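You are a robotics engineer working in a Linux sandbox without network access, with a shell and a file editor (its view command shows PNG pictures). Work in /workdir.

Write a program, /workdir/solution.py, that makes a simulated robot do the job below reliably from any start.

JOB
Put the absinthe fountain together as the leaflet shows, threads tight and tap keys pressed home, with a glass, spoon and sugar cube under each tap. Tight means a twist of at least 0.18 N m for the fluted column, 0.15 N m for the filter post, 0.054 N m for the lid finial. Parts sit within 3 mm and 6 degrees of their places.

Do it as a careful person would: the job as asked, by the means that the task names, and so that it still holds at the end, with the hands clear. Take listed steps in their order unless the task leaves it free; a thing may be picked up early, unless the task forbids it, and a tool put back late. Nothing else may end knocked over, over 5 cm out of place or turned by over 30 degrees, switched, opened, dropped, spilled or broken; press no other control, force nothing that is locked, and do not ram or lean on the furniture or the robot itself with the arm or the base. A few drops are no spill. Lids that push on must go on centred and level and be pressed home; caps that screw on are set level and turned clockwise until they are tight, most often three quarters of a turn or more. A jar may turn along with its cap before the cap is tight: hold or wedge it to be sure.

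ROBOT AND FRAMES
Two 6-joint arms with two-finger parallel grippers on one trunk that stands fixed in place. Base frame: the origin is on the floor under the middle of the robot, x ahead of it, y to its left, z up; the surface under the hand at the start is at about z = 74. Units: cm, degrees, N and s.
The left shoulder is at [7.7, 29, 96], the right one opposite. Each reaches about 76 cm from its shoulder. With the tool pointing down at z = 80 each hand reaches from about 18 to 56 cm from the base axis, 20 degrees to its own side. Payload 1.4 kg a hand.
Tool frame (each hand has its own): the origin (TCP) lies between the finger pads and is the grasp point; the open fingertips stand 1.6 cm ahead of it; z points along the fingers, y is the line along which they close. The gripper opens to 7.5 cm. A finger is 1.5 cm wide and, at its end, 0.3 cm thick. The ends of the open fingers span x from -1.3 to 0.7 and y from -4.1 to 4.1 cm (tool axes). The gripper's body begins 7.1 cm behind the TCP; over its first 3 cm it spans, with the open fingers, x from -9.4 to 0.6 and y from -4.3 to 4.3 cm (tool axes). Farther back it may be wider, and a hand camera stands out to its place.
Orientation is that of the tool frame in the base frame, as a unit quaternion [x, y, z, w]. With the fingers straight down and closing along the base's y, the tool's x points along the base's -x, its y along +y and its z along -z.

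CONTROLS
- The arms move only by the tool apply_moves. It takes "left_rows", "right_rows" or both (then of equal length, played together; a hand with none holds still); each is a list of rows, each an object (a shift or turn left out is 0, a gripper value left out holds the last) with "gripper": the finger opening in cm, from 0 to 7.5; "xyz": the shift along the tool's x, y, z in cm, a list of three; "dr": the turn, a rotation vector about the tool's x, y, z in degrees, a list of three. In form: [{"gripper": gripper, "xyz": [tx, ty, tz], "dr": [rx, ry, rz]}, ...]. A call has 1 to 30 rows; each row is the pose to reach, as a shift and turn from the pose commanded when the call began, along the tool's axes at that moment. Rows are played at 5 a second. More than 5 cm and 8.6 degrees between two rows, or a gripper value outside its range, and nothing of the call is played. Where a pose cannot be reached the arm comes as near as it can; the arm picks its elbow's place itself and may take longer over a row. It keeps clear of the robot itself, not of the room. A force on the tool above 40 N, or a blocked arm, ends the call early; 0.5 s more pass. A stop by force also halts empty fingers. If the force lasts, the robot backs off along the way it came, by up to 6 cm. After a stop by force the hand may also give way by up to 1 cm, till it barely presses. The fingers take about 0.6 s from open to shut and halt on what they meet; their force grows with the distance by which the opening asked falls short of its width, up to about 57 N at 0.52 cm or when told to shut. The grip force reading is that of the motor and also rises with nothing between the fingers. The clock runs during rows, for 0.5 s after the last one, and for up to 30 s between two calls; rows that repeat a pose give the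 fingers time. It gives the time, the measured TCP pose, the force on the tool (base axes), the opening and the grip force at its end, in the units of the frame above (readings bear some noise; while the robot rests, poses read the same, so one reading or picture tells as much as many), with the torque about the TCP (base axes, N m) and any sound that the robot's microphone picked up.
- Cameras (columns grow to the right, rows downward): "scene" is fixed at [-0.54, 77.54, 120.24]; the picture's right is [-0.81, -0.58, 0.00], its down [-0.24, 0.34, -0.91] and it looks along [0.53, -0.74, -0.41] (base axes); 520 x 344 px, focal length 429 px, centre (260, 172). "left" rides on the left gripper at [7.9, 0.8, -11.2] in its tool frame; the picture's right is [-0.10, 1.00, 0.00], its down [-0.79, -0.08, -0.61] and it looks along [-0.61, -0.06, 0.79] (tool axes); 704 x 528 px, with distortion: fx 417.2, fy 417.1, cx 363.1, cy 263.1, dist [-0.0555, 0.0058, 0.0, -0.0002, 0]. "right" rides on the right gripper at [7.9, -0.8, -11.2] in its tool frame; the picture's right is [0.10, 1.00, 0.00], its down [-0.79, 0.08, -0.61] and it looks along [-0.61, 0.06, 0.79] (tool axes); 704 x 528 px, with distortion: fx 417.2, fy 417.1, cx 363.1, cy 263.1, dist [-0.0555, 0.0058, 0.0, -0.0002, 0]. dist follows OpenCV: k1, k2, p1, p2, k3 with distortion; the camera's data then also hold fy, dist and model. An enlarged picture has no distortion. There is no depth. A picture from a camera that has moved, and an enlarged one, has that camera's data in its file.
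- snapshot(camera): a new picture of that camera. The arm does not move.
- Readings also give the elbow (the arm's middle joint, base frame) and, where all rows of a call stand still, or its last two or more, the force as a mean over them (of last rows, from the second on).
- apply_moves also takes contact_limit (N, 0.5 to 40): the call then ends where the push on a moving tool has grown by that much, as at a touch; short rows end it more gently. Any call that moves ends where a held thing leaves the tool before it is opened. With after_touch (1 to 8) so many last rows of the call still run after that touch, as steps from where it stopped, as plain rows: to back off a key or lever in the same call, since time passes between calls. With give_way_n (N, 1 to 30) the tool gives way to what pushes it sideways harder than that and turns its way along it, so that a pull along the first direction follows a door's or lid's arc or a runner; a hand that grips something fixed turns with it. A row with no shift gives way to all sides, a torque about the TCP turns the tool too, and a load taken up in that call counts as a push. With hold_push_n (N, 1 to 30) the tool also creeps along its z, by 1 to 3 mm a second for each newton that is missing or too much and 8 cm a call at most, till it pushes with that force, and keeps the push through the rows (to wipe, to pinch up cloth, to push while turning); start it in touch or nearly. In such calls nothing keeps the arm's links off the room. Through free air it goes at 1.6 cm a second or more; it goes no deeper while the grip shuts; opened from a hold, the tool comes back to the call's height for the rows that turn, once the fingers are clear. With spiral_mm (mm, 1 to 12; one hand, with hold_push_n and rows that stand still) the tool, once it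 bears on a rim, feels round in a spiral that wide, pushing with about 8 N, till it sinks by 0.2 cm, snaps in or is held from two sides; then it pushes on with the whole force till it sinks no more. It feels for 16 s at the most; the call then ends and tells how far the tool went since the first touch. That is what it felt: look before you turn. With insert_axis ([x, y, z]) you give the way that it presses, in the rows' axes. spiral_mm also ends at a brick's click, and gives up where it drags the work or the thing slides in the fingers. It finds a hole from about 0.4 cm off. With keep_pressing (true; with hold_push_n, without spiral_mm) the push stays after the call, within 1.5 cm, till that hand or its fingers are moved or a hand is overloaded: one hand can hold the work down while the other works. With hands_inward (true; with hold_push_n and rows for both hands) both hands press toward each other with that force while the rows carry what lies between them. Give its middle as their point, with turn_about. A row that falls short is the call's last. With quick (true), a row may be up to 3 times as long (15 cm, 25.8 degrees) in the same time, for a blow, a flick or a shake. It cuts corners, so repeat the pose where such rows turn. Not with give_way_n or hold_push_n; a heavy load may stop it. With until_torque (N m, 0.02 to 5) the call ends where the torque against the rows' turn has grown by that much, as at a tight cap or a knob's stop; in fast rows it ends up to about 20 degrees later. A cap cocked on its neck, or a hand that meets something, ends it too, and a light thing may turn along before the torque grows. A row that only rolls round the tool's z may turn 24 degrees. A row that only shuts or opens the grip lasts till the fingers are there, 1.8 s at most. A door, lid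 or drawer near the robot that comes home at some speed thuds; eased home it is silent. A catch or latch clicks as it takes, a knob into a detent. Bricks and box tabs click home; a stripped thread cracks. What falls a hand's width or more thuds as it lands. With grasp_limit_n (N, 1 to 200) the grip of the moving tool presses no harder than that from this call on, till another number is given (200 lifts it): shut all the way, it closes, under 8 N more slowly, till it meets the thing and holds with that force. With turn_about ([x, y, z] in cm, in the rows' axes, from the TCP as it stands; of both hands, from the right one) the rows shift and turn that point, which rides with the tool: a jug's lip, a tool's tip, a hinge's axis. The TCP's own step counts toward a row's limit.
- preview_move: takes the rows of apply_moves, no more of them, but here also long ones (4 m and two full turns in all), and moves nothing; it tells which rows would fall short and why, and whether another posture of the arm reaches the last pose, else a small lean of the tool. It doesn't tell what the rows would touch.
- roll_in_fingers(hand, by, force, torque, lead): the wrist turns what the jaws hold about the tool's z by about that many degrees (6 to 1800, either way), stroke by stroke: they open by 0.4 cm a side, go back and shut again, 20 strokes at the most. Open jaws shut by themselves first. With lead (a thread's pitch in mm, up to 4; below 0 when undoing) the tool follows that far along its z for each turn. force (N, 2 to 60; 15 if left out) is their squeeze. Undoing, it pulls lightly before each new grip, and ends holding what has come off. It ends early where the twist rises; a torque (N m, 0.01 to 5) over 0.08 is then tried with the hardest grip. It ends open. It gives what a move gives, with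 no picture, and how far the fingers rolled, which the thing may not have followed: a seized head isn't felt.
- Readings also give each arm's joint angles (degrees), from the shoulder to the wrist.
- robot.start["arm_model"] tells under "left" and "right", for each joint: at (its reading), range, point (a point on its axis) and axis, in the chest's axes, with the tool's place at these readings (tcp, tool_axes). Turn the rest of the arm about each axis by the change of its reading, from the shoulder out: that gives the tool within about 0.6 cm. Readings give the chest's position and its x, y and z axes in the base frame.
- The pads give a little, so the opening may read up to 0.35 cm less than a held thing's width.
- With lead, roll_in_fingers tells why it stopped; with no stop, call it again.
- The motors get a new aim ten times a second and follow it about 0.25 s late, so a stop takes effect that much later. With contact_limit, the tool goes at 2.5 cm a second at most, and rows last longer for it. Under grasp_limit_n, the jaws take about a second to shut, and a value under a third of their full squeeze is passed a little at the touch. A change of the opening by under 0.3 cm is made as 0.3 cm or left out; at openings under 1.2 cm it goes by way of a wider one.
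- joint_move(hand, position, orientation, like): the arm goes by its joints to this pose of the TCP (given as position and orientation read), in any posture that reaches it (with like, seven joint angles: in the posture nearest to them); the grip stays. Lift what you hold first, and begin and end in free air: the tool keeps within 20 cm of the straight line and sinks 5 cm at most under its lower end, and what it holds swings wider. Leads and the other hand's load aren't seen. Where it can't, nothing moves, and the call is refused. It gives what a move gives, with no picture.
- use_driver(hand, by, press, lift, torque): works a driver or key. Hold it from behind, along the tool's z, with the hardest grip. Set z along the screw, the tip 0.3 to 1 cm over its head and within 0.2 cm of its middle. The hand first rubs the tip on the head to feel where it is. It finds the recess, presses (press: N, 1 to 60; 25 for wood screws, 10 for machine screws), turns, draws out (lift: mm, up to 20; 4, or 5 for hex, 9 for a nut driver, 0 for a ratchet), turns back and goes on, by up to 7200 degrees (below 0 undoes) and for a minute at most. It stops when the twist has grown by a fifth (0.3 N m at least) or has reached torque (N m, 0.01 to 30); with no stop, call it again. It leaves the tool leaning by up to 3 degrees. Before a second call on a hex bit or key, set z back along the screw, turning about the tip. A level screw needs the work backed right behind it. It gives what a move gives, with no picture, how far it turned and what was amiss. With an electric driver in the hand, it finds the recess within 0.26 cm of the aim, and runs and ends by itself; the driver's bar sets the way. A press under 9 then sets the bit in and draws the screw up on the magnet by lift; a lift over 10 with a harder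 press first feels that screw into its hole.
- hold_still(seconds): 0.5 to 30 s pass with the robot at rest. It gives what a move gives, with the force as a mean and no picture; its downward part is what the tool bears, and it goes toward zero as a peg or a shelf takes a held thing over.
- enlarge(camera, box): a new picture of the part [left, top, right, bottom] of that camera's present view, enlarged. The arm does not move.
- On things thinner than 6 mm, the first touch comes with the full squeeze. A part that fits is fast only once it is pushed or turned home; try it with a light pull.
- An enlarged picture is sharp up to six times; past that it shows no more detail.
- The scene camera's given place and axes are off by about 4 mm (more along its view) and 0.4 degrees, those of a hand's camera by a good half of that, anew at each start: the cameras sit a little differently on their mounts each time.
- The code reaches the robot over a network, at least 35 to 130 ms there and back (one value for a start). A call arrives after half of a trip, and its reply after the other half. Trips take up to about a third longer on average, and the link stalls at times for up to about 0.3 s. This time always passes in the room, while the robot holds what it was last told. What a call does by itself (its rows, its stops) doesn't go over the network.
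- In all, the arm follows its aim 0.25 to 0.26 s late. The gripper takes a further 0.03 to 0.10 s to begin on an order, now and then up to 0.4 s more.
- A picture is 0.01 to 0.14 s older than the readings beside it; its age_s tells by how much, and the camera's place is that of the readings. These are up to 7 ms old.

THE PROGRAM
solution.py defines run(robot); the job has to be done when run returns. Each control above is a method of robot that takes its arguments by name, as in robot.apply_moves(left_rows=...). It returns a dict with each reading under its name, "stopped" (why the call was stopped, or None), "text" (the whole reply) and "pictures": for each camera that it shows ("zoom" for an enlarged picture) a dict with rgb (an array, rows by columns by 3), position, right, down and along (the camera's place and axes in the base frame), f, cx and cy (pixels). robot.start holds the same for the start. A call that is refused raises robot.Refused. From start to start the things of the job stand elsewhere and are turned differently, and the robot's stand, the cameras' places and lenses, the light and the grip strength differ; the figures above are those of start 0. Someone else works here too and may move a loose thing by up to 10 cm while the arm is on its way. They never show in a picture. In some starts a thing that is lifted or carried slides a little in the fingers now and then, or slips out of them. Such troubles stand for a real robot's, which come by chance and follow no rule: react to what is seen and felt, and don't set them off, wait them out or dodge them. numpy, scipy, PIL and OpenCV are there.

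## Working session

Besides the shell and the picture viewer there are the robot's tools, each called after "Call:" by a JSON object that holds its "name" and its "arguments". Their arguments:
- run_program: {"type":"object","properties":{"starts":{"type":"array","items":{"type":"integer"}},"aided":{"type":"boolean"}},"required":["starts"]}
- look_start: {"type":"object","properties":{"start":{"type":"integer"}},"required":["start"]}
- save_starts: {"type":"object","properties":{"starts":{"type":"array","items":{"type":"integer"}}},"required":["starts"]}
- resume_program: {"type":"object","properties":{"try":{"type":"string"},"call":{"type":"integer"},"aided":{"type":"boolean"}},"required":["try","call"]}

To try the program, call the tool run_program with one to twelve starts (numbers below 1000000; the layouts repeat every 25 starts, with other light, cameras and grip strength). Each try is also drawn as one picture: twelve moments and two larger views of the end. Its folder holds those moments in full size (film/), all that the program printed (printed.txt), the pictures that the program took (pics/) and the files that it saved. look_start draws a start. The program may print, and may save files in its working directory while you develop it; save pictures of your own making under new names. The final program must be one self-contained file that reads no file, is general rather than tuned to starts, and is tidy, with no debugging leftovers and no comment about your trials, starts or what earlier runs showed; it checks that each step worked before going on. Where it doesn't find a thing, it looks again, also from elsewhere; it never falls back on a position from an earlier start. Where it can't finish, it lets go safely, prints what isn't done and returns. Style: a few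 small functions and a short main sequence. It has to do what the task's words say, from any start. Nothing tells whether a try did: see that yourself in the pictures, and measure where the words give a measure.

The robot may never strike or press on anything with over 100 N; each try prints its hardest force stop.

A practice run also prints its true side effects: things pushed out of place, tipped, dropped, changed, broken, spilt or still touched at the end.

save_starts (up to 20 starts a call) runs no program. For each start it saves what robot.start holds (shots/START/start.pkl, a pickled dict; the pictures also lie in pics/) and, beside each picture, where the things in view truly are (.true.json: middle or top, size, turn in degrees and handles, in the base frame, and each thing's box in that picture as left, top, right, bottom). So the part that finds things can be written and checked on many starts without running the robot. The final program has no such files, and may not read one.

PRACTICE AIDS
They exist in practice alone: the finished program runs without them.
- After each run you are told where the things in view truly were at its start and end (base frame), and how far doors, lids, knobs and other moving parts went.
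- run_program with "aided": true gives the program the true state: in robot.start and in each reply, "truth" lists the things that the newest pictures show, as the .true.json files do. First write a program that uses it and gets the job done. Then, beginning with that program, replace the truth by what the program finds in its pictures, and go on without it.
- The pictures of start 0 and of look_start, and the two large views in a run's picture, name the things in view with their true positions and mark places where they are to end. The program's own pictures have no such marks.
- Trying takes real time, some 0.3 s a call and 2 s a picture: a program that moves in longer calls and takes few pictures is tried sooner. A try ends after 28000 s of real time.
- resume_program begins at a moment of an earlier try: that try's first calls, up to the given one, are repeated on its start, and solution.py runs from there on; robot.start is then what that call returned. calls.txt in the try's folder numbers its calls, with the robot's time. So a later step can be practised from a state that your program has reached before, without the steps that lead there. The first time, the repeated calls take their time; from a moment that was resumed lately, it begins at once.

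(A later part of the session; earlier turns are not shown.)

Call:
{"name": "run_program", "arguments": {"starts": [50,51,52,53,55,56,57,59,60,61,62,63], "aided": true}}

```text
start 50: the program ran to its end; ended at 2108 s after 1218 calls; force stops 0; side effects: none; picture: runs/046_start50/film.png
truly, at the start (base frame, cm): marble plinth middle [54.0, 7.0, 76.5], turned -90.0 degrees; bell foot middle [43.0, 9.7, 75.1], turned 174.0 degrees; green knop middle [65.6, 1.1, 74.8], turned 30.0 degrees; tap crosspiece middle [33.5, 8.1, 75.5], turned 76.0 degrees; rubber gasket middle [42.3, -1.1, 75.6], turned -101.0 degrees; fountain bowl middle [69.8, 25.1, 78.5], turned 88.0 degrees; domed lid middle [48.3, 39.9, 76.2], turned 90.0 degrees; pewter saucer middle [37.9, -9.8, 74.7], turned 92.0 degrees; absinthe glass middle [61.0, -21.5, 79.2], turned 178.0 degrees; slotted spoon middle [34.7, -26.3, 75.6], turned -86.0 degrees; sugar cube middle [44.7, 15.4, 74.7], turned 108.0 degrees; pewter saucer middle [70.6, -23.9, 74.7], turned -114.0 degrees; absinthe glass middle [68.4, -6.5, 79.2], turned 103.0 degrees; slotted spoon middle [40.1, -25.9, 75.6], turned -86.0 degrees; sugar cube middle [66.1, 11.7, 74.7], turned -121.0 degrees; fluted column middle [37.0, 41.2, 84.6], turned -90.0 degrees
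truly, at the end (base frame, cm): marble plinth middle [54.0, 7.0, 76.5], turned -90.0 degrees; bell foot middle [54.0, 7.0, 76.7], turned 169.0 degrees; green knop middle [54.0, 6.9, 89.4], turned 41.0 degrees; tap crosspiece middle [54.0, 7.0, 91.7], turned 90.0 degrees; rubber gasket middle [54.0, 6.9, 93.4], turned -108.0 degrees; fountain bowl middle [53.9, 6.9, 98.2], turned 59.0 degrees; domed lid middle [53.9, 6.9, 104.2], turned -14.0 degrees; pewter saucer middle [54.0, 16.9, 75.8], turned 127.0 degrees; absinthe glass middle [54.0, -3.1, 80.6], turned 164.0 degrees; slotted spoon middle [51.2, -3.1, 86.0], turned 180.0 degrees; sugar cube middle [44.7, 15.4, 74.7], turned 108.0 degrees; pewter saucer middle [53.9, -3.1, 75.8], turned -96.0 degrees; absinthe glass middle [54.0, 16.9, 80.6], turned 105.0 degrees; slotted spoon middle [51.3, 16.9, 86.0], turned 180.0 degrees; sugar cube middle [32.6, -14.6, 74.7], turned -151.0 degrees; fluted column middle [54.0, 7.0, 86.6], turned -145.0 degrees
FAILED gave up on the sugar
{'stopped in row 21 (left hand): the arm was blocked; the commanded pose is now the measured one': 1, 'stopped in row 18 (right hand): the arm was blocked; the commanded pose is now the measured one': 1, 'stopped in row 20 (left hand): the arm was blocked; the commanded pose is now the measured one': 1, 'stopped in row 18 (left hand): the arm was blocked; the commanded pose is now the measured one': 1, 'stopped in row 22 (left hand): the arm was blocked; the commanded pose is now the measured one': 1, 'stopped in row 17 (right hand): the arm was blocked; the commanded pose is now the measured one': 1, 'found no way to move the sugar': 16}
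calls 1218 pics 393 real 3455 robot 3149 cpu 152 mem 452

start 51: the program ran to its end; ended at 2533 s after 1442 calls; force stops 0; side effects: none; picture: runs/046_start51/film.png
truly, at the start (base frame, cm): marble plinth middle [59.9, -19.1, 76.5], turned -91.0 degrees; bell foot middle [41.9, -8.3, 75.1], turned 126.0 degrees; green knop middle [38.5, 0.8, 74.8], turned 65.0 degrees; tap crosspiece middle [30.1, -18.1, 75.5], turned -79.0 degrees; rubber gasket middle [47.9, -16.9, 75.6], turned -63.0 degrees; fountain bowl middle [66.0, 6.6, 78.5], turned -66.0 degrees; domed lid middle [46.4, 14.4, 76.2], turned 23.0 degrees; pewter saucer middle [43.8, -39.3, 74.7], turned -3.0 degrees; absinthe glass middle [44.2, -29.6, 79.2], turned -125.0 degrees; slotted spoon middle [30.8, -42.3, 75.6], turned -90.0 degrees; sugar cube middle [30.8, -52.3, 74.7], turned -141.0 degrees; pewter saucer middle [50.8, -51.4, 74.7], turned -124.0 degrees; absinthe glass middle [59.0, -41.9, 79.2], turned 1.0 degrees; slotted spoon middle [36.2, -42.3, 75.6], turned -90.0 degrees; sugar cube middle [46.2, -22.6, 74.7], turned 127.0 degrees; fluted column middle [32.0, 21.2, 84.6], turned -90.0 degrees
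truly, at the end (base frame, cm): marble plinth middle [60.0, -19.1, 76.5], turned -90.0 degrees; bell foot middle [59.9, -19.2, 76.7], turned 104.0 degrees; green knop middle [60.0, -19.1, 89.4], turned 107.0 degrees; tap crosspiece middle [59.9, -19.2, 91.7], turned -92.0 degrees; rubber gasket middle [60.0, -19.2, 93.4], turned -59.0 degrees; fountain bowl middle [60.1, -19.2, 98.2], turned -87.0 degrees; domed lid middle [60.2, -19.1, 104.2], turned -10.0 degrees; pewter saucer middle [60.2, -9.2, 75.8], turned -50.0 degrees; absinthe glass middle [60.1, -9.2, 80.6], turned -107.0 degrees; slotted spoon middle [57.2, -29.1, 86.0], turned 180.0 degrees; sugar cube middle [60.0, -29.2, 86.8], turned 179.0 degrees; pewter saucer middle [59.8, -29.2, 75.8], turned -40.0 degrees; absinthe glass middle [59.9, -29.2, 80.6], turned 27.0 degrees; slotted spoon middle [57.4, -9.2, 86.0], turned 180.0 degrees; sugar cube middle [60.2, -9.2, 86.8], turned -178.0 degrees; fluted column middle [60.0, -19.1, 86.6], turned -161.0 degrees
END []
{'the knop is not where it should be': 1, 'stopped in row 21 (right hand): the arm was blocked; the commanded pose is now the measured one': 4, 'stopped in row 18 (right hand): the arm was blocked; the commanded pose is now the measured one': 1, 'stopped in row 19 (right hand): the arm was blocked; the commanded pose is now the measured one': 1, 'missed the key': 1, 'a thing slipped from the fingers': 2}
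calls 1442 pics 429 real 3842 robot 3571 cpu 124 mem 426

start 52: the program ran to its end; ended at 2139 s after 1128 calls; force stops 0; side effects: none; picture: runs/046_start52/film.png
truly, at the start (base frame, cm): marble plinth middle [49.0, 2.0, 76.5], turned -90.0 degrees; bell foot middle [39.1, 22.1, 75.1], turned -3.0 degrees; green knop middle [30.5, 12.4, 74.8], turned -57.0 degrees; tap crosspiece middle [29.4, -6.8, 75.5], turned -102.0 degrees; rubber gasket middle [36.9, -3.0, 75.6], turned -84.0 degrees; fountain bowl middle [63.5, 29.4, 78.5], turned 107.0 degrees; domed lid middle [43.0, 32.7, 76.2], turned -86.0 degrees; pewter saucer middle [46.0, -22.0, 74.7], turned -33.0 degrees; absinthe glass middle [63.0, -1.4, 79.2], turned 75.0 degrees; sugar cube middle [59.1, -14.1, 74.7], turned -16.0 degrees; pewter saucer middle [63.3, -20.2, 74.7], turned -87.0 degrees; absinthe glass middle [59.9, -31.1, 79.2], turned 143.0 degrees; slotted spoon middle [36.1, -27.1, 75.6], turned -89.0 degrees; sugar cube middle [57.9, 14.6, 74.7], turned -135.0 degrees; fluted column middle [28.5, 34.4, 84.6], turned -86.0 degrees; filter post middle [36.4, 29.6, 75.3], turned -38.0 degrees
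truly, at the end (base frame, cm): marble plinth middle [49.0, 2.0, 76.5], turned -90.0 degrees; bell foot middle [49.0, 1.9, 76.7], turned -17.0 degrees; green knop middle [49.0, 2.0, 89.4], turned -79.0 degrees; tap crosspiece middle [49.0, 2.0, 91.7], turned -90.0 degrees; rubber gasket middle [49.0, 2.0, 93.4], turned -65.0 degrees; fountain bowl middle [49.0, 2.1, 98.2], turned 74.0 degrees; domed lid middle [48.9, 2.1, 104.2], turned -134.0 degrees; pewter saucer middle [49.0, -8.0, 75.8], turned 1.0 degrees; absinthe glass middle [48.9, 12.1, 80.6], turned -2.0 degrees; slotted spoon middle [46.3, -8.2, 86.0], turned 180.0 degrees; sugar cube middle [49.0, -8.1, 86.8], turned -90.0 degrees; pewter saucer middle [48.9, 12.0, 75.8], turned -53.0 degrees; absinthe glass middle [49.0, -8.0, 80.6], turned 169.0 degrees; slotted spoon middle [46.2, 12.0, 86.0], turned 180.0 degrees; sugar cube middle [48.8, 12.0, 86.8], turned -89.0 degrees; fluted column middle [49.0, 2.0, 86.6], turned 167.0 degrees
END []
{'stopped in row 22 (left hand): the arm was blocked; the commanded pose is now the measured one': 1, 'stopped in row 20 (right hand): the arm was blocked; the commanded pose is now the measured one': 1, 'stopped in row 18 (left hand): the arm was blocked; the commanded pose is now the measured one': 1, 'stopped in row 18 (right hand): the arm was blocked; the commanded pose is now the measured one': 1}
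calls 1128 pics 350 real 3323 robot 3180 cpu 113 mem 453

start 53: the program ran to its end; ended at 4386 s after 2027 calls; force stops 0; side effects: none; picture: runs/046_start53/film.png
truly, at the start (base frame, cm): marble plinth middle [48.2, -2.8, 76.5], turned -84.0 degrees; bell foot middle [46.9, 18.9, 75.1], turned 115.0 degrees; green knop middle [37.3, 8.5, 74.8], turned 140.0 degrees; tap crosspiece middle [31.0, -3.0, 75.5], turned -90.0 degrees; rubber gasket middle [36.9, -10.0, 75.6], turned -86.0 degrees; fountain bowl middle [58.2, 22.5, 78.5], turned 175.0 degrees; domed lid middle [42.3, 30.0, 76.2], turned -173.0 degrees; pewter saucer middle [45.2, -38.7, 74.7], turned -1.0 degrees; absinthe glass middle [61.9, -31.1, 79.2], turned 45.0 degrees; slotted spoon middle [28.6, -35.5, 75.6], turned -90.0 degrees; sugar cube middle [38.1, -21.0, 74.7], turned -87.0 degrees; pewter saucer middle [48.4, -23.5, 74.7], turned -174.0 degrees; absinthe glass middle [62.3, -9.1, 79.2], turned -130.0 degrees; slotted spoon middle [34.0, -35.5, 75.6], turned -90.0 degrees; sugar cube middle [66.8, -17.3, 74.7], turned -28.0 degrees; fluted column middle [30.6, 30.5, 84.6], turned -94.0 degrees
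truly, at the end (base frame, cm): marble plinth middle [48.2, -2.8, 76.5], turned -84.0 degrees; bell foot middle [48.2, -2.8, 76.7], turned 91.0 degrees; green knop middle [48.2, -2.9, 89.4], turned 119.0 degrees; tap crosspiece middle [48.2, -2.8, 91.7], turned -91.0 degrees; fountain bowl middle [48.2, -2.9, 98.2], turned 140.0 degrees; domed lid middle [48.2, -3.0, 104.2], turned 178.0 degrees; pewter saucer middle [45.2, -38.7, 74.7], turned -1.0 degrees; absinthe glass middle [61.9, -31.1, 79.2], turned 45.0 degrees; slotted spoon middle [28.6, -35.5, 75.6], turned -90.0 degrees; sugar cube middle [38.1, -21.0, 74.7], turned -87.0 degrees; pewter saucer middle [48.4, -23.5, 74.7], turned -174.0 degrees; absinthe glass middle [62.3, -9.1, 79.2], turned -130.0 degrees; slotted spoon middle [34.0, -35.5, 75.6], turned -90.0 degrees; sugar cube middle [66.8, -17.3, 74.7], turned -28.0 degrees; fluted column middle [48.2, -2.8, 86.6], turned -98.0 degrees; tap key middle [37.4, 16.7, 74.7], turned 164.0 degrees
FAILED gave up on the finial
{'a thing slipped from the fingers': 2, "can't find the finial": 7, 'missed the finial': 4, 'found no way to move the finial': 10, 'something holds the hand back': 2, 'the finial is not where it should be': 1}
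calls 2027 pics 800 real 5845 robot 5291 cpu 419 mem 443

start 55: the program ran to its end; ended at 2271 s after 1211 calls; force stops 0; side effects: none; picture: runs/046_start55/film.png
truly, at the start (base frame, cm): marble plinth middle [44.0, 2.0, 76.5], turned -90.0 degrees; bell foot middle [40.3, 22.7, 75.1], turned -113.0 degrees; green knop middle [55.3, 4.7, 74.8], turned 110.0 degrees; tap crosspiece middle [24.7, 3.5, 75.5], turned -94.0 degrees; rubber gasket middle [30.7, -6.1, 75.6], turned -94.0 degrees; fountain bowl middle [65.8, 20.7, 78.5], turned -166.0 degrees; domed lid middle [39.2, 37.9, 76.2], turned -41.0 degrees; pewter saucer middle [46.6, -20.7, 74.7], turned -38.0 degrees; absinthe glass middle [58.4, -12.5, 79.2], turned -63.0 degrees; slotted spoon middle [24.9, -27.5, 75.6], turned -83.0 degrees; sugar cube middle [28.5, -14.6, 74.7], turned -140.0 degrees; pewter saucer middle [43.0, -33.5, 74.7], turned -25.0 degrees; absinthe glass middle [52.8, -34.6, 79.2], turned 8.0 degrees; slotted spoon middle [30.2, -26.8, 75.6], turned -83.0 degrees; sugar cube middle [28.8, 17.6, 74.7], turned -53.0 degrees; fluted column middle [28.1, 37.6, 84.6], turned -94.0 degrees
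truly, at the end (base frame, cm): marble plinth middle [44.0, 1.9, 76.5], turned -90.0 degrees; bell foot middle [44.0, 1.9, 76.7], turned -136.0 degrees; green knop middle [44.0, 1.9, 89.4], turned 93.0 degrees; tap crosspiece middle [44.0, 2.0, 91.7], turned -95.0 degrees; rubber gasket middle [44.0, 2.0, 93.4], turned -74.0 degrees; fountain bowl middle [43.9, 1.9, 98.2], turned 165.0 degrees; domed lid middle [43.9, 1.9, 104.2], turned 133.0 degrees; pewter saucer middle [44.1, 11.9, 75.8], turned -14.0 degrees; absinthe glass middle [44.0, 11.9, 80.6], turned -91.0 degrees; slotted spoon middle [41.2, -7.9, 86.0], turned -180.0 degrees; sugar cube middle [43.8, -7.9, 86.8], turned 89.0 degrees; pewter saucer middle [43.9, -8.0, 75.8], turned 55.0 degrees; absinthe glass middle [43.9, -8.1, 80.6], turned 58.0 degrees; slotted spoon middle [41.3, 11.9, 86.0], turned -180.0 degrees; sugar cube middle [43.9, 11.9, 86.8], turned -89.0 degrees; fluted column middle [44.0, 1.9, 86.6], turned 147.0 degrees
END []
{'a thing slipped from the fingers': 1}
calls 1211 pics 366 real 3466 robot 3249 cpu 148 mem 451

start 56: the program ran to its end; ended at 2730 s after 1443 calls; force stops 0; side effects: none; picture: runs/046_start56/film.png
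truly, at the start (base frame, cm): marble plinth middle [39.0, -8.0, 76.5], turned -90.0 degrees; bell foot middle [31.6, 13.6, 75.1], turned -83.0 degrees; green knop middle [57.2, -0.5, 74.8], turned -147.0 degrees; tap crosspiece middle [17.7, -5.6, 75.5], turned -93.0 degrees; rubber gasket middle [26.7, -19.6, 75.6], turned -76.0 degrees; fountain bowl middle [65.0, 11.9, 78.5], turned -97.0 degrees; domed lid middle [47.0, 22.3, 76.2], turned -71.0 degrees; pewter saucer middle [44.5, -44.0, 74.7], turned 0.0 degrees; absinthe glass middle [52.5, -15.9, 79.2], turned 117.0 degrees; slotted spoon middle [20.6, -37.1, 75.6], turned -94.0 degrees; sugar cube middle [49.0, -30.7, 74.7], turned 58.0 degrees; pewter saucer middle [33.4, -42.6, 74.7], turned -97.0 degrees; absinthe glass middle [40.8, -29.8, 79.2], turned -26.0 degrees; slotted spoon middle [25.9, -37.4, 75.6], turned -94.0 degrees; sugar cube middle [31.1, -29.9, 74.7], turned -135.0 degrees; fluted column middle [20.9, 26.2, 84.6], turned -79.0 degrees
truly, at the end (base frame, cm): marble plinth middle [39.0, -8.0, 76.5], turned -90.0 degrees; bell foot middle [39.0, -8.0, 76.7], turned -106.0 degrees; green knop middle [39.0, -8.0, 89.4], turned -161.0 degrees; tap crosspiece middle [39.1, -7.9, 91.7], turned 88.0 degrees; rubber gasket middle [39.1, -8.0, 93.4], turned -31.0 degrees; fountain bowl middle [39.1, -7.9, 98.2], turned -123.0 degrees; domed lid middle [39.0, -7.9, 104.2], turned -133.0 degrees; pewter saucer middle [39.1, -18.1, 75.8], turned 67.0 degrees; absinthe glass middle [39.1, 1.9, 80.6], turned -177.0 degrees; slotted spoon middle [36.3, -18.0, 86.0], turned -180.0 degrees; sugar cube middle [39.0, -18.0, 86.8], turned -1.0 degrees; pewter saucer middle [39.2, 1.9, 75.8],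 turned -118.0 degrees; absinthe glass middle [39.0, -18.1, 80.6], turned 57.0 degrees; slotted spoon middle [36.5, 2.1, 86.0], turned 180.0 degrees; fluted column middle [39.0, -8.0, 86.6], turned -180.0 degrees; filter post middle [39.0, -8.0, 98.0], turned 149.0 degrees
END []
{'stopped in row 22 (right hand): the arm was blocked; the commanded pose is now the measured one': 3, 'stopped in row 17 (right hand): the arm was blocked; the commanded pose is now the measured one': 1}
calls 1443 pics 433 real 3997 robot 3678 cpu 197 mem 446

start 57: the program ran to its end; ended at 2023 s after 1046 calls; force stops 0; side effects: none; picture: runs/046_start57/film.png
truly, at the start (base frame, cm): marble plinth middle [44.0, 7.0, 76.5], turned -90.0 degrees; bell foot middle [60.8, 36.3, 75.1], turned -90.0 degrees; green knop middle [51.3, 38.5, 74.8], turned 38.0 degrees; tap crosspiece middle [23.4, 7.9, 75.5], turned -91.0 degrees; rubber gasket middle [32.0, 4.1, 75.6], turned -119.0 degrees; fountain bowl middle [61.5, 19.4, 78.5], turned -31.0 degrees; domed lid middle [40.4, 35.7, 76.2], turned -68.0 degrees; pewter saucer middle [60.1, 5.9, 74.7], turned 81.0 degrees; absinthe glass middle [60.1, -28.4, 79.2], turned 98.0 degrees; slotted spoon middle [24.8, -23.0, 75.6], turned -81.0 degrees; sugar cube middle [38.7, -29.8, 74.7], turned -58.0 degrees; pewter saucer middle [39.0, -18.2, 74.7], turned 176.0 degrees; absinthe glass middle [49.6, -22.6, 79.2], turned -160.0 degrees; slotted spoon middle [30.1, -22.1, 75.6], turned -81.0 degrees; sugar cube middle [53.7, -15.5, 74.7], turned -136.0 degrees; fluted column middle [27.6, 38.7, 84.6], turned -89.0 degrees
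truly, at the end (base frame, cm): marble plinth middle [44.0, 7.0, 76.5], turned -90.0 degrees; bell foot middle [43.9, 7.0, 76.7], turned -137.0 degrees; green knop middle [44.0, 7.0, 89.4], turned 3.0 degrees; tap crosspiece middle [44.0, 6.9, 91.7], turned -87.0 degrees; rubber gasket middle [44.0, 6.9, 93.4], turned -129.0 degrees; fountain bowl middle [44.0, 6.8, 98.2], turned -53.0 degrees; domed lid middle [43.8, 6.9, 104.2], turned -79.0 degrees; pewter saucer middle [44.0, 17.0, 75.8], turned 59.0 degrees; absinthe glass middle [44.0, -2.9, 80.6], turned 132.0 degrees; slotted spoon middle [41.2, -2.9, 86.0], turned 180.0 degrees; sugar cube middle [43.9, -2.8, 86.8], turned -88.0 degrees; pewter saucer middle [44.0, -3.0, 75.8], turned -134.0 degrees; absinthe glass middle [44.1, 17.1, 80.6], turned -158.0 degrees; slotted spoon middle [41.3, 17.0, 86.0], turned -180.0 degrees; sugar cube middle [44.0, 17.0, 86.8], turned 180.0 degrees; fluted column middle [44.0, 7.0, 86.6], turned -98.0 degrees
END []
{'stopped in row 19 (right hand): the arm was blocked; the commanded pose is now the measured one': 1}
calls 1046 pics 322 real 3146 robot 2957 cpu 124 mem 452

start 59: the program ran to its end; ended at 2949 s after 1498 calls; force stops 0; side effects: none; picture: runs/046_start59/film.png
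truly, at the start (base frame, cm): marble plinth middle [53.5, 3.6, 76.5], turned -91.0 degrees; bell foot middle [72.0, 31.6, 75.1], turned -55.0 degrees; green knop middle [67.4, 4.7, 74.8], turned 146.0 degrees; tap crosspiece middle [32.3, 1.1, 75.5], turned 101.0 degrees; rubber gasket middle [42.9, 4.1, 75.6], turned -103.0 degrees; fountain bowl middle [70.8, 19.2, 78.5], turned 177.0 degrees; domed lid middle [50.7, 29.9, 76.2], turned 162.0 degrees; pewter saucer middle [65.3, -5.0, 74.7], turned -22.0 degrees; absinthe glass middle [55.3, -17.2, 79.2], turned 163.0 degrees; slotted spoon middle [37.5, -26.9, 75.6], turned -89.0 degrees; sugar cube middle [44.9, -6.0, 74.7], turned -63.0 degrees; pewter saucer middle [55.8, -30.3, 74.7], turned 83.0 degrees; absinthe glass middle [67.7, -28.9, 79.2], turned 121.0 degrees; slotted spoon middle [42.9, -26.8, 75.6], turned -89.0 degrees; sugar cube middle [40.9, -16.4, 74.7], turned 12.0 degrees; fluted column middle [37.8, 35.6, 84.6], turned -89.0 degrees
truly, at the end (base frame, cm): marble plinth middle [53.5, 3.6, 76.5], turned -91.0 degrees; bell foot middle [53.4, 3.6, 76.7], turned -83.0 degrees; green knop middle [53.4, 3.6, 89.4], turned 133.0 degrees; tap crosspiece middle [53.5, 3.6, 91.7], turned 88.0 degrees; fountain bowl middle [53.4, 3.7, 98.2], turned 152.0 degrees; domed lid middle [53.3, 3.7, 104.2], turned 139.0 degrees; pewter saucer middle [65.4, -5.2, 74.7], turned -23.0 degrees; absinthe glass middle [55.3, -17.2, 79.2], turned 163.0 degrees; slotted spoon middle [37.5, -26.9, 75.6], turned -89.0 degrees; sugar cube middle [38.9, -1.9, 74.7], turned -60.0 degrees; pewter saucer middle [55.8, -30.3, 74.7], turned 83.0 degrees; absinthe glass middle [67.7, -28.9, 79.2], turned 121.0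 degrees; slotted spoon middle [42.9, -26.8, 75.6], turned -89.0 degrees; sugar cube middle [40.9, -16.4, 74.7], turned 12.0 degrees; fluted column middle [53.5, 3.6, 86.6], turned -163.0 degrees; lid finial middle [47.9, -33.1, 74.9], turned 141.0 degrees
FAILED gave up on the finial
{'the fountain has been moved': 1, "can't find the plinth": 2, 'a thing slipped from the fingers': 1, 'the post is not where it should be': 1, 'the finial is not where it should be': 1, "can't find the finial": 3, 'found no way to move the finial': 15}
calls 1498 pics 567 real 3604 robot 3119 cpu 228 mem 443

start 60: the program ran to its end; ended at 2292 s after 1325 calls; force stops 0; side effects: none; picture: runs/046_start60/film.png
truly, at the start (base frame, cm): marble plinth middle [47.4, -1.6, 76.5], turned -86.0 degrees; bell foot middle [52.5, 19.4, 75.1], turned 85.0 degrees; green knop middle [57.8, -5.7, 74.8], turned -76.0 degrees; tap crosspiece middle [31.6, -4.5, 75.5], turned -92.0 degrees; rubber gasket middle [37.4, -10.2, 75.6], turned -95.0 degrees; fountain bowl middle [64.8, 15.2, 78.5], turned 112.0 degrees; domed lid middle [55.4, 33.0, 76.2], turned 62.0 degrees; pewter saucer middle [43.5, -23.3, 74.7], turned -168.0 degrees; absinthe glass middle [59.4, -17.1, 79.2], turned 66.0 degrees; slotted spoon middle [27.8, -28.3, 75.6], turned -87.0 degrees; sugar cube middle [25.9, 2.0, 74.7], turned 93.0 degrees; pewter saucer middle [43.2, -32.2, 74.7], turned 164.0 degrees; absinthe glass middle [59.8, -39.5, 79.2], turned 158.0 degrees; slotted spoon middle [33.2, -28.0, 75.6], turned -87.0 degrees; sugar cube middle [52.9, -25.1, 74.7], turned -94.0 degrees; fluted column middle [28.3, 30.3, 84.6], turned -81.0 degrees
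truly, at the end (base frame, cm): marble plinth middle [47.6, -1.5, 76.5], turned -86.0 degrees; bell foot middle [47.6, -1.5, 76.7], turned 67.0 degrees; green knop middle [47.5, -1.6, 89.4], turned -68.0 degrees; tap crosspiece middle [47.5, -1.5, 91.7], turned -90.0 degrees; rubber gasket middle [47.6, -1.6, 93.4], turned -103.0 degrees; fountain bowl middle [47.5, -1.6, 98.2], turned 77.0 degrees; domed lid middle [47.6, -1.6, 104.2], turned 22.0 degrees; pewter saucer middle [46.9, 8.4, 75.8], turned -123.0 degrees; absinthe glass middle [46.8, 8.4, 80.6], turned 120.0 degrees; slotted spoon middle [45.5, -11.8, 86.0], turned -176.0 degrees; sugar cube middle [46.8, 8.4, 86.8], turned 4.0 degrees; pewter saucer middle [48.3, -11.6, 75.8], turned -134.0 degrees; absinthe glass middle [48.3, -11.6, 80.6], turned -172.0 degrees; slotted spoon middle [44.1, 8.2, 86.0], turned -176.0 degrees; sugar cube middle [48.1, -11.6, 86.8], turned -175.0 degrees; fluted column middle [47.6, -1.5, 86.6], turned -137.0 degrees
END []
{'stopped in row 21 (right hand): the arm was blocked; the commanded pose is now the measured one': 1, 'stopped in row 21 (left hand): the arm was blocked; the commanded pose is now the measured one': 2, 'the glass does not go in': 1}
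calls 1325 pics 392 real 3738 robot 3470 cpu 129 mem 453

start 61: the program ran to its end; ended at 2686 s after 1566 calls; force stops 0; side effects: none; picture: runs/046_start61/film.png
truly, at the start (base frame, cm): marble plinth middle [59.3, -3.7, 76.5], turned -94.0 degrees; bell foot middle [52.3, 18.3, 75.1], turned -94.0 degrees; green knop middle [31.2, 6.3, 74.8], turned -70.0 degrees; tap crosspiece middle [33.2, -10.1, 75.5], turned -77.0 degrees; rubber gasket middle [44.9, -10.0, 75.6], turned -69.0 degrees; fountain bowl middle [70.1, 23.4, 78.5], turned 54.0 degrees; domed lid middle [51.6, 31.5, 76.2], turned 2.0 degrees; pewter saucer middle [46.6, -21.7, 74.7], turned 175.0 degrees; absinthe glass middle [52.1, -32.5, 79.2], turned 94.0 degrees; slotted spoon middle [33.9, -33.5, 75.6], turned -86.0 degrees; sugar cube middle [60.2, -44.3, 74.7], turned -53.0 degrees; pewter saucer middle [47.8, -40.6, 74.7], turned -179.0 degrees; absinthe glass middle [63.7, -37.2, 79.2], turned -63.0 degrees; slotted spoon middle [39.2, -33.1, 75.6], turned -86.0 degrees; sugar cube middle [68.9, -8.2, 74.7], turned -125.0 degrees; fluted column middle [36.7, 28.4, 84.6], turned -92.0 degrees
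truly, at the end (base frame, cm): marble plinth middle [59.4, -3.7, 76.5], turned -95.0 degrees; bell foot middle [59.3, -3.7, 76.7], turned -110.0 degrees; green knop middle [59.3, -3.7, 89.4], turned -107.0 degrees; tap crosspiece middle [59.4, -3.8, 91.7], turned -98.0 degrees; fountain bowl middle [59.3, -3.6, 98.2], turned 16.0 degrees; domed lid middle [59.3, -3.6, 104.2], turned -132.0 degrees; pewter saucer middle [60.1, 6.3, 75.8], turned -163.0 degrees; absinthe glass middle [60.0, 6.2, 80.6], turned 122.0 degrees; slotted spoon middle [55.9, -13.4, 86.0], turned 176.0 degrees; sugar cube middle [58.5, -13.7, 86.8], turned -5.0 degrees; pewter saucer middle [58.6, -13.7, 75.8], turned -141.0 degrees; absinthe glass middle [58.6, -13.7, 80.6], turned -42.0 degrees; slotted spoon middle [57.4, 6.4, 86.0], turned 176.0 degrees; fluted column middle [59.4, -3.7, 86.6], turned -137.0 degrees; filter post middle [59.4, -3.7, 98.0], turned -146.0 degrees; lid finial middle [59.3, -3.6, 107.1], turned 42.0 degrees
END []
{'the post is not where it should be': 1, 'a thing slipped from the fingers': 1, 'stopped in row 20 (right hand): the arm was blocked; the commanded pose is now the measured one': 3, 'stopped in row 4 (left hand): the arm was blocked; the commanded pose is now the measured one': 1, 'stopped in row 19 (right hand): the arm was blocked; the commanded pose is now the measured one': 2, 'stopped in row 16 (right hand): the arm was blocked; the commanded pose is now the measured one': 1, 'stopped in row 4 (right hand): the arm was blocked; the commanded pose is now the measured one': 1}
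calls 1566 pics 458 real 4040 robot 3728 cpu 129 mem 453

start 62: the program ran to its end; ended at 2186 s after 1208 calls; force stops 0; side effects: none; picture: runs/046_start62/film.png
truly, at the start (base frame, cm): marble plinth middle [49.0, 7.0, 76.5], turned -90.0 degrees; bell foot middle [40.9, 27.9, 75.1], turned -168.0 degrees; green knop middle [54.9, 31.8, 74.8], turned -100.0 degrees; tap crosspiece middle [27.9, 11.2, 75.5], turned 105.0 degrees; rubber gasket middle [37.0, 3.1, 75.6], turned -92.0 degrees; fountain bowl middle [70.2, 21.6, 78.5], turned -151.0 degrees; domed lid middle [53.3, 42.1, 76.2], turned 1.0 degrees; pewter saucer middle [47.8, -13.1, 74.7], turned -102.0 degrees; absinthe glass middle [60.2, -15.4, 79.2], turned -14.0 degrees; slotted spoon middle [30.6, -19.8, 75.6], turned -73.0 degrees; sugar cube middle [67.3, -1.5, 74.7], turned -16.0 degrees; pewter saucer middle [38.6, -4.8, 74.7], turned -16.0 degrees; absinthe glass middle [63.6, -24.6, 79.2], turned 172.0 degrees; slotted spoon middle [35.8, -18.2, 75.6], turned -73.0 degrees; sugar cube middle [36.6, 12.0, 74.7], turned 141.0 degrees; fluted column middle [30.3, 42.0, 84.6], turned -92.0 degrees
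truly, at the end (base frame, cm): marble plinth middle [50.6, 9.5, 76.5], turned -90.0 degrees; bell foot middle [50.7, 9.5, 76.7], turned 178.0 degrees; green knop middle [50.6, 9.5, 89.4], turned -126.0 degrees; tap crosspiece middle [50.7, 9.5, 91.7], turned 88.0 degrees; rubber gasket middle [50.7, 9.5, 93.4], turned -85.0 degrees; fountain bowl middle [50.7, 9.5, 98.2], turned -165.0 degrees; domed lid middle [50.7, 9.5, 104.2], turned -50.0 degrees; pewter saucer middle [50.6, -0.5, 75.8], turned 20.0 degrees; absinthe glass middle [50.6, 19.5, 80.6], turned -4.0 degrees; slotted spoon middle [47.8, -0.5, 86.0], turned 180.0 degrees; sugar cube middle [50.6, -0.5, 86.8], turned -91.0 degrees; pewter saucer middle [50.6, 19.5, 75.8], turned 17.0 degrees; absinthe glass middle [50.6, -0.5, 80.6], turned -163.0 degrees; slotted spoon middle [47.9, 19.5, 86.0], turned 180.0 degrees; sugar cube middle [50.6, 19.5, 86.8], turned 180.0 degrees; fluted column middle [50.6, 9.5, 86.6], turned -110.0 degrees
END []
{'the fountain has been moved': 1, 'stopped in row 21 (left hand): the arm was blocked; the commanded pose is now the measured one': 1, 'stopped in row 22 (left hand): the arm was blocked; the commanded pose is now the measured one': 1, 'stopped in row 19 (right hand): the arm was blocked; the commanded pose is now the measured one': 1}
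calls 1208 pics 383 real 3464 robot 3130 cpu 130 mem 436

start 63: the program ran to its end; ended at 3598 s after 1641 calls; force stops 0; side effects: af finial on the floor; picture: runs/046_start63/film.png
truly, at the start (base frame, cm): marble plinth middle [56.5, -13.7, 76.5], turned 90.0 degrees; bell foot middle [51.1, 6.8, 75.1], turned -83.0 degrees; green knop middle [45.8, -1.1, 74.8], turned 16.0 degrees; tap crosspiece middle [30.3, -10.0, 75.5], turned -104.0 degrees; rubber gasket middle [46.4, -20.4, 75.6], turned -60.0 degrees; fountain bowl middle [79.1, 10.6, 78.5], turned 99.0 degrees; domed lid middle [51.9, 20.0, 76.2], turned -87.0 degrees; pewter saucer middle [54.4, -34.4, 74.7], turned -81.0 degrees; absinthe glass middle [66.9, -40.6, 79.2], turned -168.0 degrees; slotted spoon middle [32.8, -40.0, 75.6], turned -96.0 degrees; sugar cube middle [38.8, -12.2, 74.7], turned -62.0 degrees; pewter saucer middle [50.9, -43.9, 74.7], turned -152.0 degrees; absinthe glass middle [67.9, -22.5, 79.2], turned 116.0 degrees; slotted spoon middle [38.1, -40.6, 75.6], turned -96.0 degrees; sugar cube middle [32.1, -26.7, 74.7], turned -1.0 degrees; fluted column middle [37.0, 21.2, 84.6], turned -90.0 degrees
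truly, at the end (base frame, cm): marble plinth middle [56.6, -13.7, 76.5], turned 90.0 degrees; bell foot middle [56.5, -13.7, 76.7], turned -105.0 degrees; green knop middle [56.6, -13.7, 89.4], turned -6.0 degrees; tap crosspiece middle [56.6, -13.7, 91.7], turned -90.0 degrees; rubber gasket middle [56.5, -13.7, 93.4], turned -50.0 degrees; fountain bowl middle [56.5, -13.7, 98.2], turned 52.0 degrees; domed lid middle [56.5, -13.6, 104.2], turned -125.0 degrees; pewter saucer middle [54.4, -34.4, 74.7], turned -81.0 degrees; absinthe glass middle [66.9, -40.6, 79.2], turned -168.0 degrees; slotted spoon middle [32.8, -40.0, 75.6], turned -96.0 degrees; sugar cube middle [38.8, -12.2, 74.7], turned -62.0 degrees; pewter saucer middle [50.9, -43.9, 74.7], turned -152.0 degrees; absinthe glass middle [67.9, -22.5, 79.2], turned 116.0 degrees; slotted spoon middle [38.1, -40.6, 75.6], turned -96.0 degrees; sugar cube middle [32.1, -26.7, 74.7], turned -1.0 degrees; fluted column middle [56.6, -13.7, 86.6], turned -140.0 degrees
FAILED can't find the finial
{'a place is out of reach': 1, "can't find the finial": 6, 'the finial is not where it should be': 1}
calls 1641 pics 623 real 3870 robot 3510 cpu 291 mem 424
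```

```bash
cd /workdir
cat tools/seg.sh; cat tools/trace.py; for s in 55 57 60 61; do echo == $s; grep -E "YAW.*cross|next_move|skew|CHECK|MISHAP" runs/046_start$s/log.txt | cut -c1-130 | awk '/crosspiece/{f=1} f' | head -70; done
```

```text
#!/bin/bash
# seg.sh RUN from to [pattern to drop]
awk -F'[][]' -v a=$2 -v b=$3 '$2>=a && $2<=b' runs/$1/log.txt | grep -vE "${4:-TRUTH}" | cut -c1-${W:-120} | sed -E 's/  +/ /g; s/\[ /[/g'
traced('lower',lambda r,arm,place,seat,h,*a:'to %.2f %s got %.2f lateral %s'%(h,a,r,(inv(place.pose@seat)@arm.held.pose)[:2,3]))
traced('feel_round',lambda r,arm,place,seat,rad:'%.2f got %.2f lateral %s'%(rad,height_over(place,seat,arm.held),(inv(place.pose@seat)@arm.held.pose)[:2,3]))
traced('align',lambda r,w,arm,place,seat,h,near:'%s'%untwist(inv(place.pose@rise(h)@seat)@arm.held.pose))
def show(p): return 'NONE' if p is None else '%s %s %s pitch %.0f merit %.1f to %s'%(p.thing.kind,p.arm.name,p.hold.use,np.degrees(np.arcsin(-p.hold.pose[2,2])),p.merit,'goal' if p.place is p.thing.place else p.place.pose[:3,3])
traced('next_move',lambda r,*a,**k:show(r))
traced('carry',lambda r,w,m:'%s off %s'%(m.thing.kind,untwist(inv(m.place.pose)@m.thing.pose)))
traced('plan_strokes',lambda r,w,t:'%s pitch %.0f arc %s'%(r[0].name,np.degrees(np.arcsin(-r[1].pose[2,2])),r[2][[0,-1]]))
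traced('stroke',lambda r,arm,t,*a,**k:'Tz %d h %.3f'%(r,height_over(t.place,np.eye(4),t)))
traced('find_again',lambda r,w,t:'%s at %s lean %.0f'%(t.kind,t.position,lean(t.pose)))
traced('Space.detour',lambda r,sp,a,b,need,s:'need %s %s'%(need,r and len(r)))
_pick=pick
def pick(w,m):
    b=m.arm.bias.copy(); g=Arm.glide; st={}
    def glide(s,*a):
        st['b']=s.bias.copy(); g(s,*a)
    Arm.glide=glide
    try: _pick(w,m)
    finally: Arm.glide=g
    arm=m.arm; d=(arm.bias-st['b']); d=d+np.clip(d*7/3,-.21,.21); L=levers(arm.side,arm.tool.angles,apply(arm.held.local,arm.held.shape.middle))@UP/100/STIFFNESS
    log('weight',m.thing.kind,'%.2f'%(WEIGHTS.get(m.thing.kind,0)+(L*d/DEAD_BAND**2).sum()/(L*L/DEAD_BAND**2).sum()),'in hand off',untwist(m.grip@m.thing.local))
_recover=recover
def recover(w,mishap):
    log('MISHAP',mishap,''.join(traceback.format_tb(mishap.__traceback__)).count('File') and [f.name for f in traceback.extract_tb(mishap.__traceback__) if f.name!='g'])
    _recover(w,mishap)
_mount=mount
def mount(w,part):
    r=_mount(w,part)
    if not r or part.kind in THREADS or part.kind=='key':
        if r: log('off',part.kind,untwist(inv(part.place.pose)@part.pose))
        was=w.loose; w.loose=was[1:] if r else was; mark(w,part.kind+'done'*bool(r)); w.loose=was
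    return r
traced('is_there',lambda r,w,t:'%s %s %s'%(t.kind,r,t.position))
_TopView=TopView; _take_stock=take_stock; _seek=seek
def dump(name,obj):
    import types
    m=sys.modules.setdefault(World.__module__,types.ModuleType(World.__module__))
    for c in(World,Arm,Body,Joints,Filter,Picture,Place,Hold,Hull,Move): setattr(m,c.__name__,c)
    with open(name,'wb') as f: Pick(f).dump(obj)
def take_stock(w,pics):
    import fcntl,gc,ctypes
    if isinstance(w.robot,Rec): dump('first.pkl',(w,pics))
    with open('/tmp/stock%d.lock'%(os.getpid()%2),'w') as f:
        fcntl.flock(f,fcntl.LOCK_EX); _take_stock(w,pics); pics.clear(); gc.collect(); ctypes.CDLL('libc.so.6').malloc_trim(0)
def seek(w,view,kinds,allowed,lost=None):
    if lost and isinstance(w.robot,Rec): dump('again_%d.pkl'%DEV['calls'],(w,view.pictures,view.area,lost))
    for k,T,fit in _seek(w,view,kinds,allowed,lost):
        if lost or fit<.36: log('seek',k,T[:3,3],'%.2f'%fit,len(view.pictures))
        yield k,T,fit
def log_truth():
    for t in DEV['truth'] or []: log('  TRUTH',t['name'],t['centre'],t['yaw'],t['tilt'],t['foot_top_z'])
_recover2=recover
def recover(w,mishap):
    log_truth(); _recover2(w,mishap)
traced('perch',lambda r,arm,place,seat:'%s %s %s'%(arm.held.kind,r,offset(place,seat,arm.held)))
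== 55
[205] next_move crosspiece left fit pitch 55 merit -0.2 to goal
[218] YAW {'crosspiece': -89.0}
[223] YAW {'crosspiece': -90.0}
[247] CHECKPOINT crosspiece
[247] next_move gasket left fit pitch 51 merit -0.7 to goal
[281] CHECKPOINT gasket
[281] next_move bowl left fit pitch 36 merit -0.0 to goal
[322] CHECKPOINT bowl
[322] next_move sugar right fit pitch 55 merit -2.6 to [ 36. -26.  74.]
[344] CHECKPOINT post
[344] next_move post left move pitch 22 merit -2.9 to [54. 24. 74.]
[366] CHECKPOINT post
[366] next_move post left fit pitch 55 merit -0.4 to goal
[418] CHECKPOINT post
[421] skew -0.45
[491] YAW {'crosspiece': -89.0}
[494] YAW {'crosspiece': -92.0, 'column': 148.0}
[507] CHECKPOINT postdone
[507] next_move lid left fit pitch 42 merit -0.2 to goal
[546] CHECKPOINT lid
[546] next_move finial left fit pitch 14 merit -1.1 to goal
[578] CHECKPOINT finial
[622] YAW {'crosspiece': -93.0, 'lid': 174.0, 'column': 147.0}
[627] YAW {'crosspiece': -94.0, 'lid': 142.0}
[633] YAW {'crosspiece': -95.0, 'lid': 133.0}
[640] CHECKPOINT finialdone
[640] next_move key left grab pitch 60 merit -4.3 to [48.   31.45 75.01]
[656] MISHAP the key may have rolled ['attempt', 'mount', 'mount', 'carry', 'deliver']
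[675] next_move key left fit pitch 8 merit -0.5 to goal
[690] MISHAP a thing slipped from the fingers ['attempt', 'mount', 'mount', 'carry', 'pick', 'pick', 'glide', 'glide', 'slide', 'f
[713] next_move key left fit pitch 8 merit -0.5 to goal
[746] CHECKPOINT key
[764] CHECKPOINT keydone
[764] next_move key left fit pitch -0 merit -1.4 to goal
[790] YAW {'crosspiece': -94.0, 'lid': 133.0}
[792] YAW {'crosspiece': -95.0}
[798] CHECKPOINT key
[811] CHECKPOINT keydone
[811] next_move saucer left fit pitch 40 merit -0.6 to goal
[849] CHECKPOINT saucer
[849] next_move saucer right fit pitch 40 merit -1.2 to goal
[883] CHECKPOINT saucer
[883] next_move glass right fit pitch 22 merit -0.9 to goal
[924] CHECKPOINT glass
[924] next_move glass right fit pitch 22 merit -0.2 to goal
[959] CHECKPOINT glass
[959] next_move spoon right fit pitch 66 merit -2.0 to goal
[990] CHECKPOINT spoon
[990] next_move spoon right fit pitch 63 merit -2.6 to goal
[1023] CHECKPOINT spoon
[1023] next_move sugar left fit pitch 46 merit -1.0 to goal
[1073] CHECKPOINT sugar
[1073] next_move sugar right fit pitch 74 merit -4.4 to [ 48. -32.  74.]
[1095] CHECKPOINT sugar
[1095] next_move sugar right fit pitch 40 merit -2.0 to goal
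[1141] CHECKPOINT sugar
[1155] next_move sugar left fit pitch 22 merit -0.7 to goal
[1195] CHECKPOINT sugar
[1211] CHECKPOINT end
== 57
[211] next_move crosspiece right fit pitch 48 merit -0.5 to goal
[223] YAW {'crosspiece': -90.0}
[227] YAW {'crosspiece': -89.0}
[254] CHECKPOINT crosspiece
[254] next_move gasket right fit pitch 51 merit -0.7 to goal
[284] CHECKPOINT gasket
[284] next_move bowl left fit pitch 36 merit -0.0 to goal
[319] CHECKPOINT bowl
[319] next_move post left move pitch 22 merit -1.9 to [ 34. -10.  74.]
[341] CHECKPOINT post
[341] next_move post left fit pitch 60 merit -0.3 to goal
[373] CHECKPOINT post
[375] skew 0.52
[449] YAW {'crosspiece': -86.0, 'column': -98.0, 'post': 156.0}
[462] CHECKPOINT postdone
[462] next_move lid left fit pitch 42 merit -0.1 to goal
[490] CHECKPOINT lid
[490] next_move finial right grab pitch 60 merit -3.5 to [23.99  9.56 75.32]
[508] MISHAP the finial may have rolled ['attempt', 'mount', 'mount', 'carry', 'deliver']
[531] next_move finial left fit pitch 18 merit 0.0 to goal
[562] CHECKPOINT finial
[575] MISHAP stopped in row 19 (right hand): the arm was blocked; the commanded pose is now the measured one ['attempt', 'mount', 
[636] CHECKPOINT finialdone
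[636] next_move key left fit pitch -0 merit -1.9 to goal
[667] CHECKPOINT key
[685] CHECKPOINT keydone
[685] next_move key left fit pitch -0 merit -1.7 to goal
[714] YAW {'crosspiece': -87.0}
[719] CHECKPOINT key
[734] CHECKPOINT keydone
[734] next_move saucer left fit pitch 40 merit -1.7 to goal
[774] CHECKPOINT saucer
[774] next_move saucer left fit pitch 40 merit -0.7 to goal
[805] CHECKPOINT saucer
[805] next_move glass left fit pitch 22 merit -0.3 to goal
[839] CHECKPOINT glass
[839] next_move glass right fit pitch 22 merit -0.0 to goal
[869] CHECKPOINT glass
[869] next_move spoon right fit pitch 55 merit -2.4 to goal
[919] CHECKPOINT spoon
[919] next_move spoon right fit pitch 70 merit -1.6 to goal
[967] CHECKPOINT spoon
[967] next_move sugar right fit pitch 40 merit -2.1 to goal
[1001] CHECKPOINT sugar
[1001] next_move sugar right fit pitch 42 merit -1.1 to goal
[1031] CHECKPOINT sugar
[1046] CHECKPOINT end
== 60
[213] next_move crosspiece left fit pitch 51 merit -0.3 to goal
[225] YAW {'crosspiece': -85.0}
[230] YAW {'crosspiece': -86.0}
[233] YAW {'crosspiece': -85.0}
[237] YAW {'crosspiece': -86.0}
[240] YAW {'crosspiece': -85.0}
[247] CHECKPOINT crosspiece
[247] next_move gasket right fit pitch 51 merit -0.7 to goal
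[273] YAW {'crosspiece': -86.0}
[279] CHECKPOINT gasket
[279] next_move bowl left fit pitch 36 merit -0.0 to goal
[303] YAW {'crosspiece': -85.0}
[308] CHECKPOINT bowl
[308] next_move post left move pitch 22 merit -2.1 to [58. 22. 74.]
[330] CHECKPOINT post
[330] next_move post left fit pitch 51 merit -0.5 to goal
[360] CHECKPOINT post
[363] skew -0.04
[376] YAW {'crosspiece': -86.0}
[437] YAW {'crosspiece': -88.0, 'column': -136.0}
[448] YAW {'crosspiece': -89.0, 'column': -137.0}
[455] CHECKPOINT postdone
[455] next_move lid left fit pitch 42 merit -0.0 to goal
[494] CHECKPOINT lid
[494] next_move finial right grab pitch 60 merit -3.5 to [34.77  7.35 75.32]
[510] MISHAP the finial may have rolled ['attempt', 'mount', 'mount', 'carry', 'deliver']
[533] next_move finial left fit pitch 8 merit 0.2 to goal
[565] CHECKPOINT finial
[599] MISHAP stopped in row 21 (right hand): the arm was blocked; the commanded pose is now the measured one ['attempt', 'mount', 
[615] MISHAP stopped in row 21 (left hand): the arm was blocked; the commanded pose is now the measured one ['attempt', 'mount', '
[635] MISHAP stopped in row 21 (left hand): the arm was blocked; the commanded pose is now the measured one ['attempt', 'mount', '
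[667] CHECKPOINT finialdone
[667] next_move key left grab pitch 60 merit -4.2 to [34.72 -1.25 75.01]
[685] MISHAP the key may have rolled ['attempt', 'mount', 'mount', 'carry', 'deliver']
[711] next_move key right fit pitch 8 merit -0.5 to goal
[741] CHECKPOINT key
[758] CHECKPOINT keydone
[758] next_move key right fit pitch -25 merit -3.8 to [ 25.28 -13.25  75.01]
[780] CHECKPOINT key
[780] next_move key right fit pitch 8 merit -0.7 to goal
[814] CHECKPOINT key
[814] next_move key right fit pitch 8 merit -0.5 to goal
[842] YAW {'crosspiece': -90.0, 'column': -138.0}
[850] CHECKPOINT key
[867] CHECKPOINT keydone
[867] next_move saucer left fit pitch 40 merit -0.7 to goal
[906] CHECKPOINT saucer
[906] next_move saucer right fit pitch 40 merit -1.7 to goal
[938] CHECKPOINT saucer
[938] next_move glass right fit pitch 22 merit -0.6 to goal
[1096] MISHAP the glass does not go in ['attempt', 'mount', 'mount', 'carry', 'deliver', 'insert']
[1109] next_move glass left fit pitch 26 merit -0.0 to goal
[1149] CHECKPOINT glass
[1149] next_move glass right fit pitch 22 merit -0.1 to goal
[1178] CHECKPOINT glass
[1178] next_move spoon right fit pitch 66 merit -1.5 to goal
[1208] CHECKPOINT spoon
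[1208] next_move spoon right fit pitch 63 merit -2.2 to goal
[1242] CHECKPOINT spoon
[1242] next_move sugar right fit pitch 40 merit -0.9 to goal
[1278] CHECKPOINT sugar
[1278] next_move sugar right fit pitch 40 merit -2.0 to goal
[1309] CHECKPOINT sugar
[1325] CHECKPOINT end
== 61
[313] next_move crosspiece right fit pitch 38 merit -1.1 to goal
[323] YAW {'crosspiece': -94.0}
[364] CHECKPOINT crosspiece
[364] next_move gasket right fit pitch 44 merit -0.9 to goal
[402] CHECKPOINT gasket
[402] next_move bowl left fit pitch 26 merit -0.2 to goal
[442] CHECKPOINT bowl
[442] next_move post left move pitch 26 merit -4.4 to [38. -8. 74.]
[466] CHECKPOINT post
[466] next_move post right fit pitch 36 merit -2.2 to goal
[500] CHECKPOINT post
[502] skew -0.16
[642] YAW {'crosspiece': -95.0, 'column': -137.0, 'post': -142.0}
[649] CHECKPOINT postdone
[649] next_move lid left fit pitch 36 merit -1.0 to goal
[663] MISHAP a thing slipped from the fingers ['attempt', 'mount', 'mount', 'carry', 'pick', 'pick', 'glide', 'glide', 'slide', 'f
[687] next_move lid left fit pitch 36 merit -0.9 to goal
[727] CHECKPOINT lid
[727] next_move finial left fit pitch -10 merit -0.9 to goal
[768] CHECKPOINT finial
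[809] MISHAP stopped in row 20 (right hand): the arm was blocked; the commanded pose is now the measured one ['attempt', 'mount', 
[826] MISHAP stopped in row 4 (left hand): the arm was blocked; the commanded pose is now the measured one ['attempt', 'mount', 'm
[842] MISHAP stopped in row 20 (right hand): the arm was blocked; the commanded pose is now the measured one ['attempt', 'mount', 
[858] MISHAP stopped in row 20 (right hand): the arm was blocked; the commanded pose is now the measured one ['attempt', 'mount', 
[873] MISHAP stopped in row 19 (right hand): the arm was blocked; the commanded pose is now the measured one ['attempt', 'mount', 
[889] MISHAP stopped in row 16 (right hand): the arm was blocked; the commanded pose is now the measured one ['attempt', 'mount', 
[906] MISHAP stopped in row 19 (right hand): the arm was blocked; the commanded pose is now the measured one ['attempt', 'mount', 
[929] YAW {'crosspiece': -96.0, 'lid': -59.0, 'post': -144.0}
[932] MISHAP stopped in row 4 (right hand): the arm was blocked; the commanded pose is now the measured one ['attempt', 'mount', '
[946] YAW {'crosspiece': -97.0, 'lid': -105.0}
[952] YAW {'crosspiece': -98.0, 'lid': -123.0, 'post': -146.0}
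[964] CHECKPOINT finialdone
[964] next_move key left grab pitch 60 merit -4.0 to [37.25  0.72 75.01]
[983] MISHAP the key may have rolled ['attempt', 'mount', 'mount', 'carry', 'deliver']
[1007] next_move key left fit pitch -0 merit -0.4 to goal
[1044] CHECKPOINT key
[1064] CHECKPOINT keydone
[1064] next_move key left grab pitch 60 merit -3.9 to [ 32.   -13.45  75.01]
[1084] MISHAP the key may have rolled ['attempt', 'mount', 'mount', 'carry', 'deliver']
[1109] next_move key right fit pitch 14 merit -0.2 to goal
[1138] CHECKPOINT key
[1155] CHECKPOINT keydone
[1155] next_move saucer left fit pitch 40 merit -0.7 to goal
[1186] CHECKPOINT saucer
[1186] next_move saucer right fit pitch 38 merit -1.9 to goal
[1217] CHECKPOINT saucer
[1217] next_move glass right fit pitch 22 merit -0.6 to goal
[1261] CHECKPOINT glass
[1261] next_move glass right fit pitch 22 merit -0.0 to goal
[1300] CHECKPOINT glass
[1300] next_move spoon right move pitch 84 merit -3.0 to [ 59.01 -13.26  85.96]
[1345] CHECKPOINT spoon
[1345] next_move spoon right fit pitch 46 merit -0.4 to goal
[1381] CHECKPOINT spoon
[1381] next_move spoon right move pitch 84 merit -2.8 to [ 58.96 -13.24  85.98]
[1440] CHECKPOINT spoon
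[1440] next_move spoon right fit pitch 51 merit -0.2 to goal
[1481] CHECKPOINT spoon
[1481] next_move sugar left fit pitch 46 merit -1.0 to goal
[1514] CHECKPOINT sugar
[1514] next_move sugar right fit pitch 40 merit -1.6 to goal
[1551] CHECKPOINT sugar
[1566] CHECKPOINT end
```

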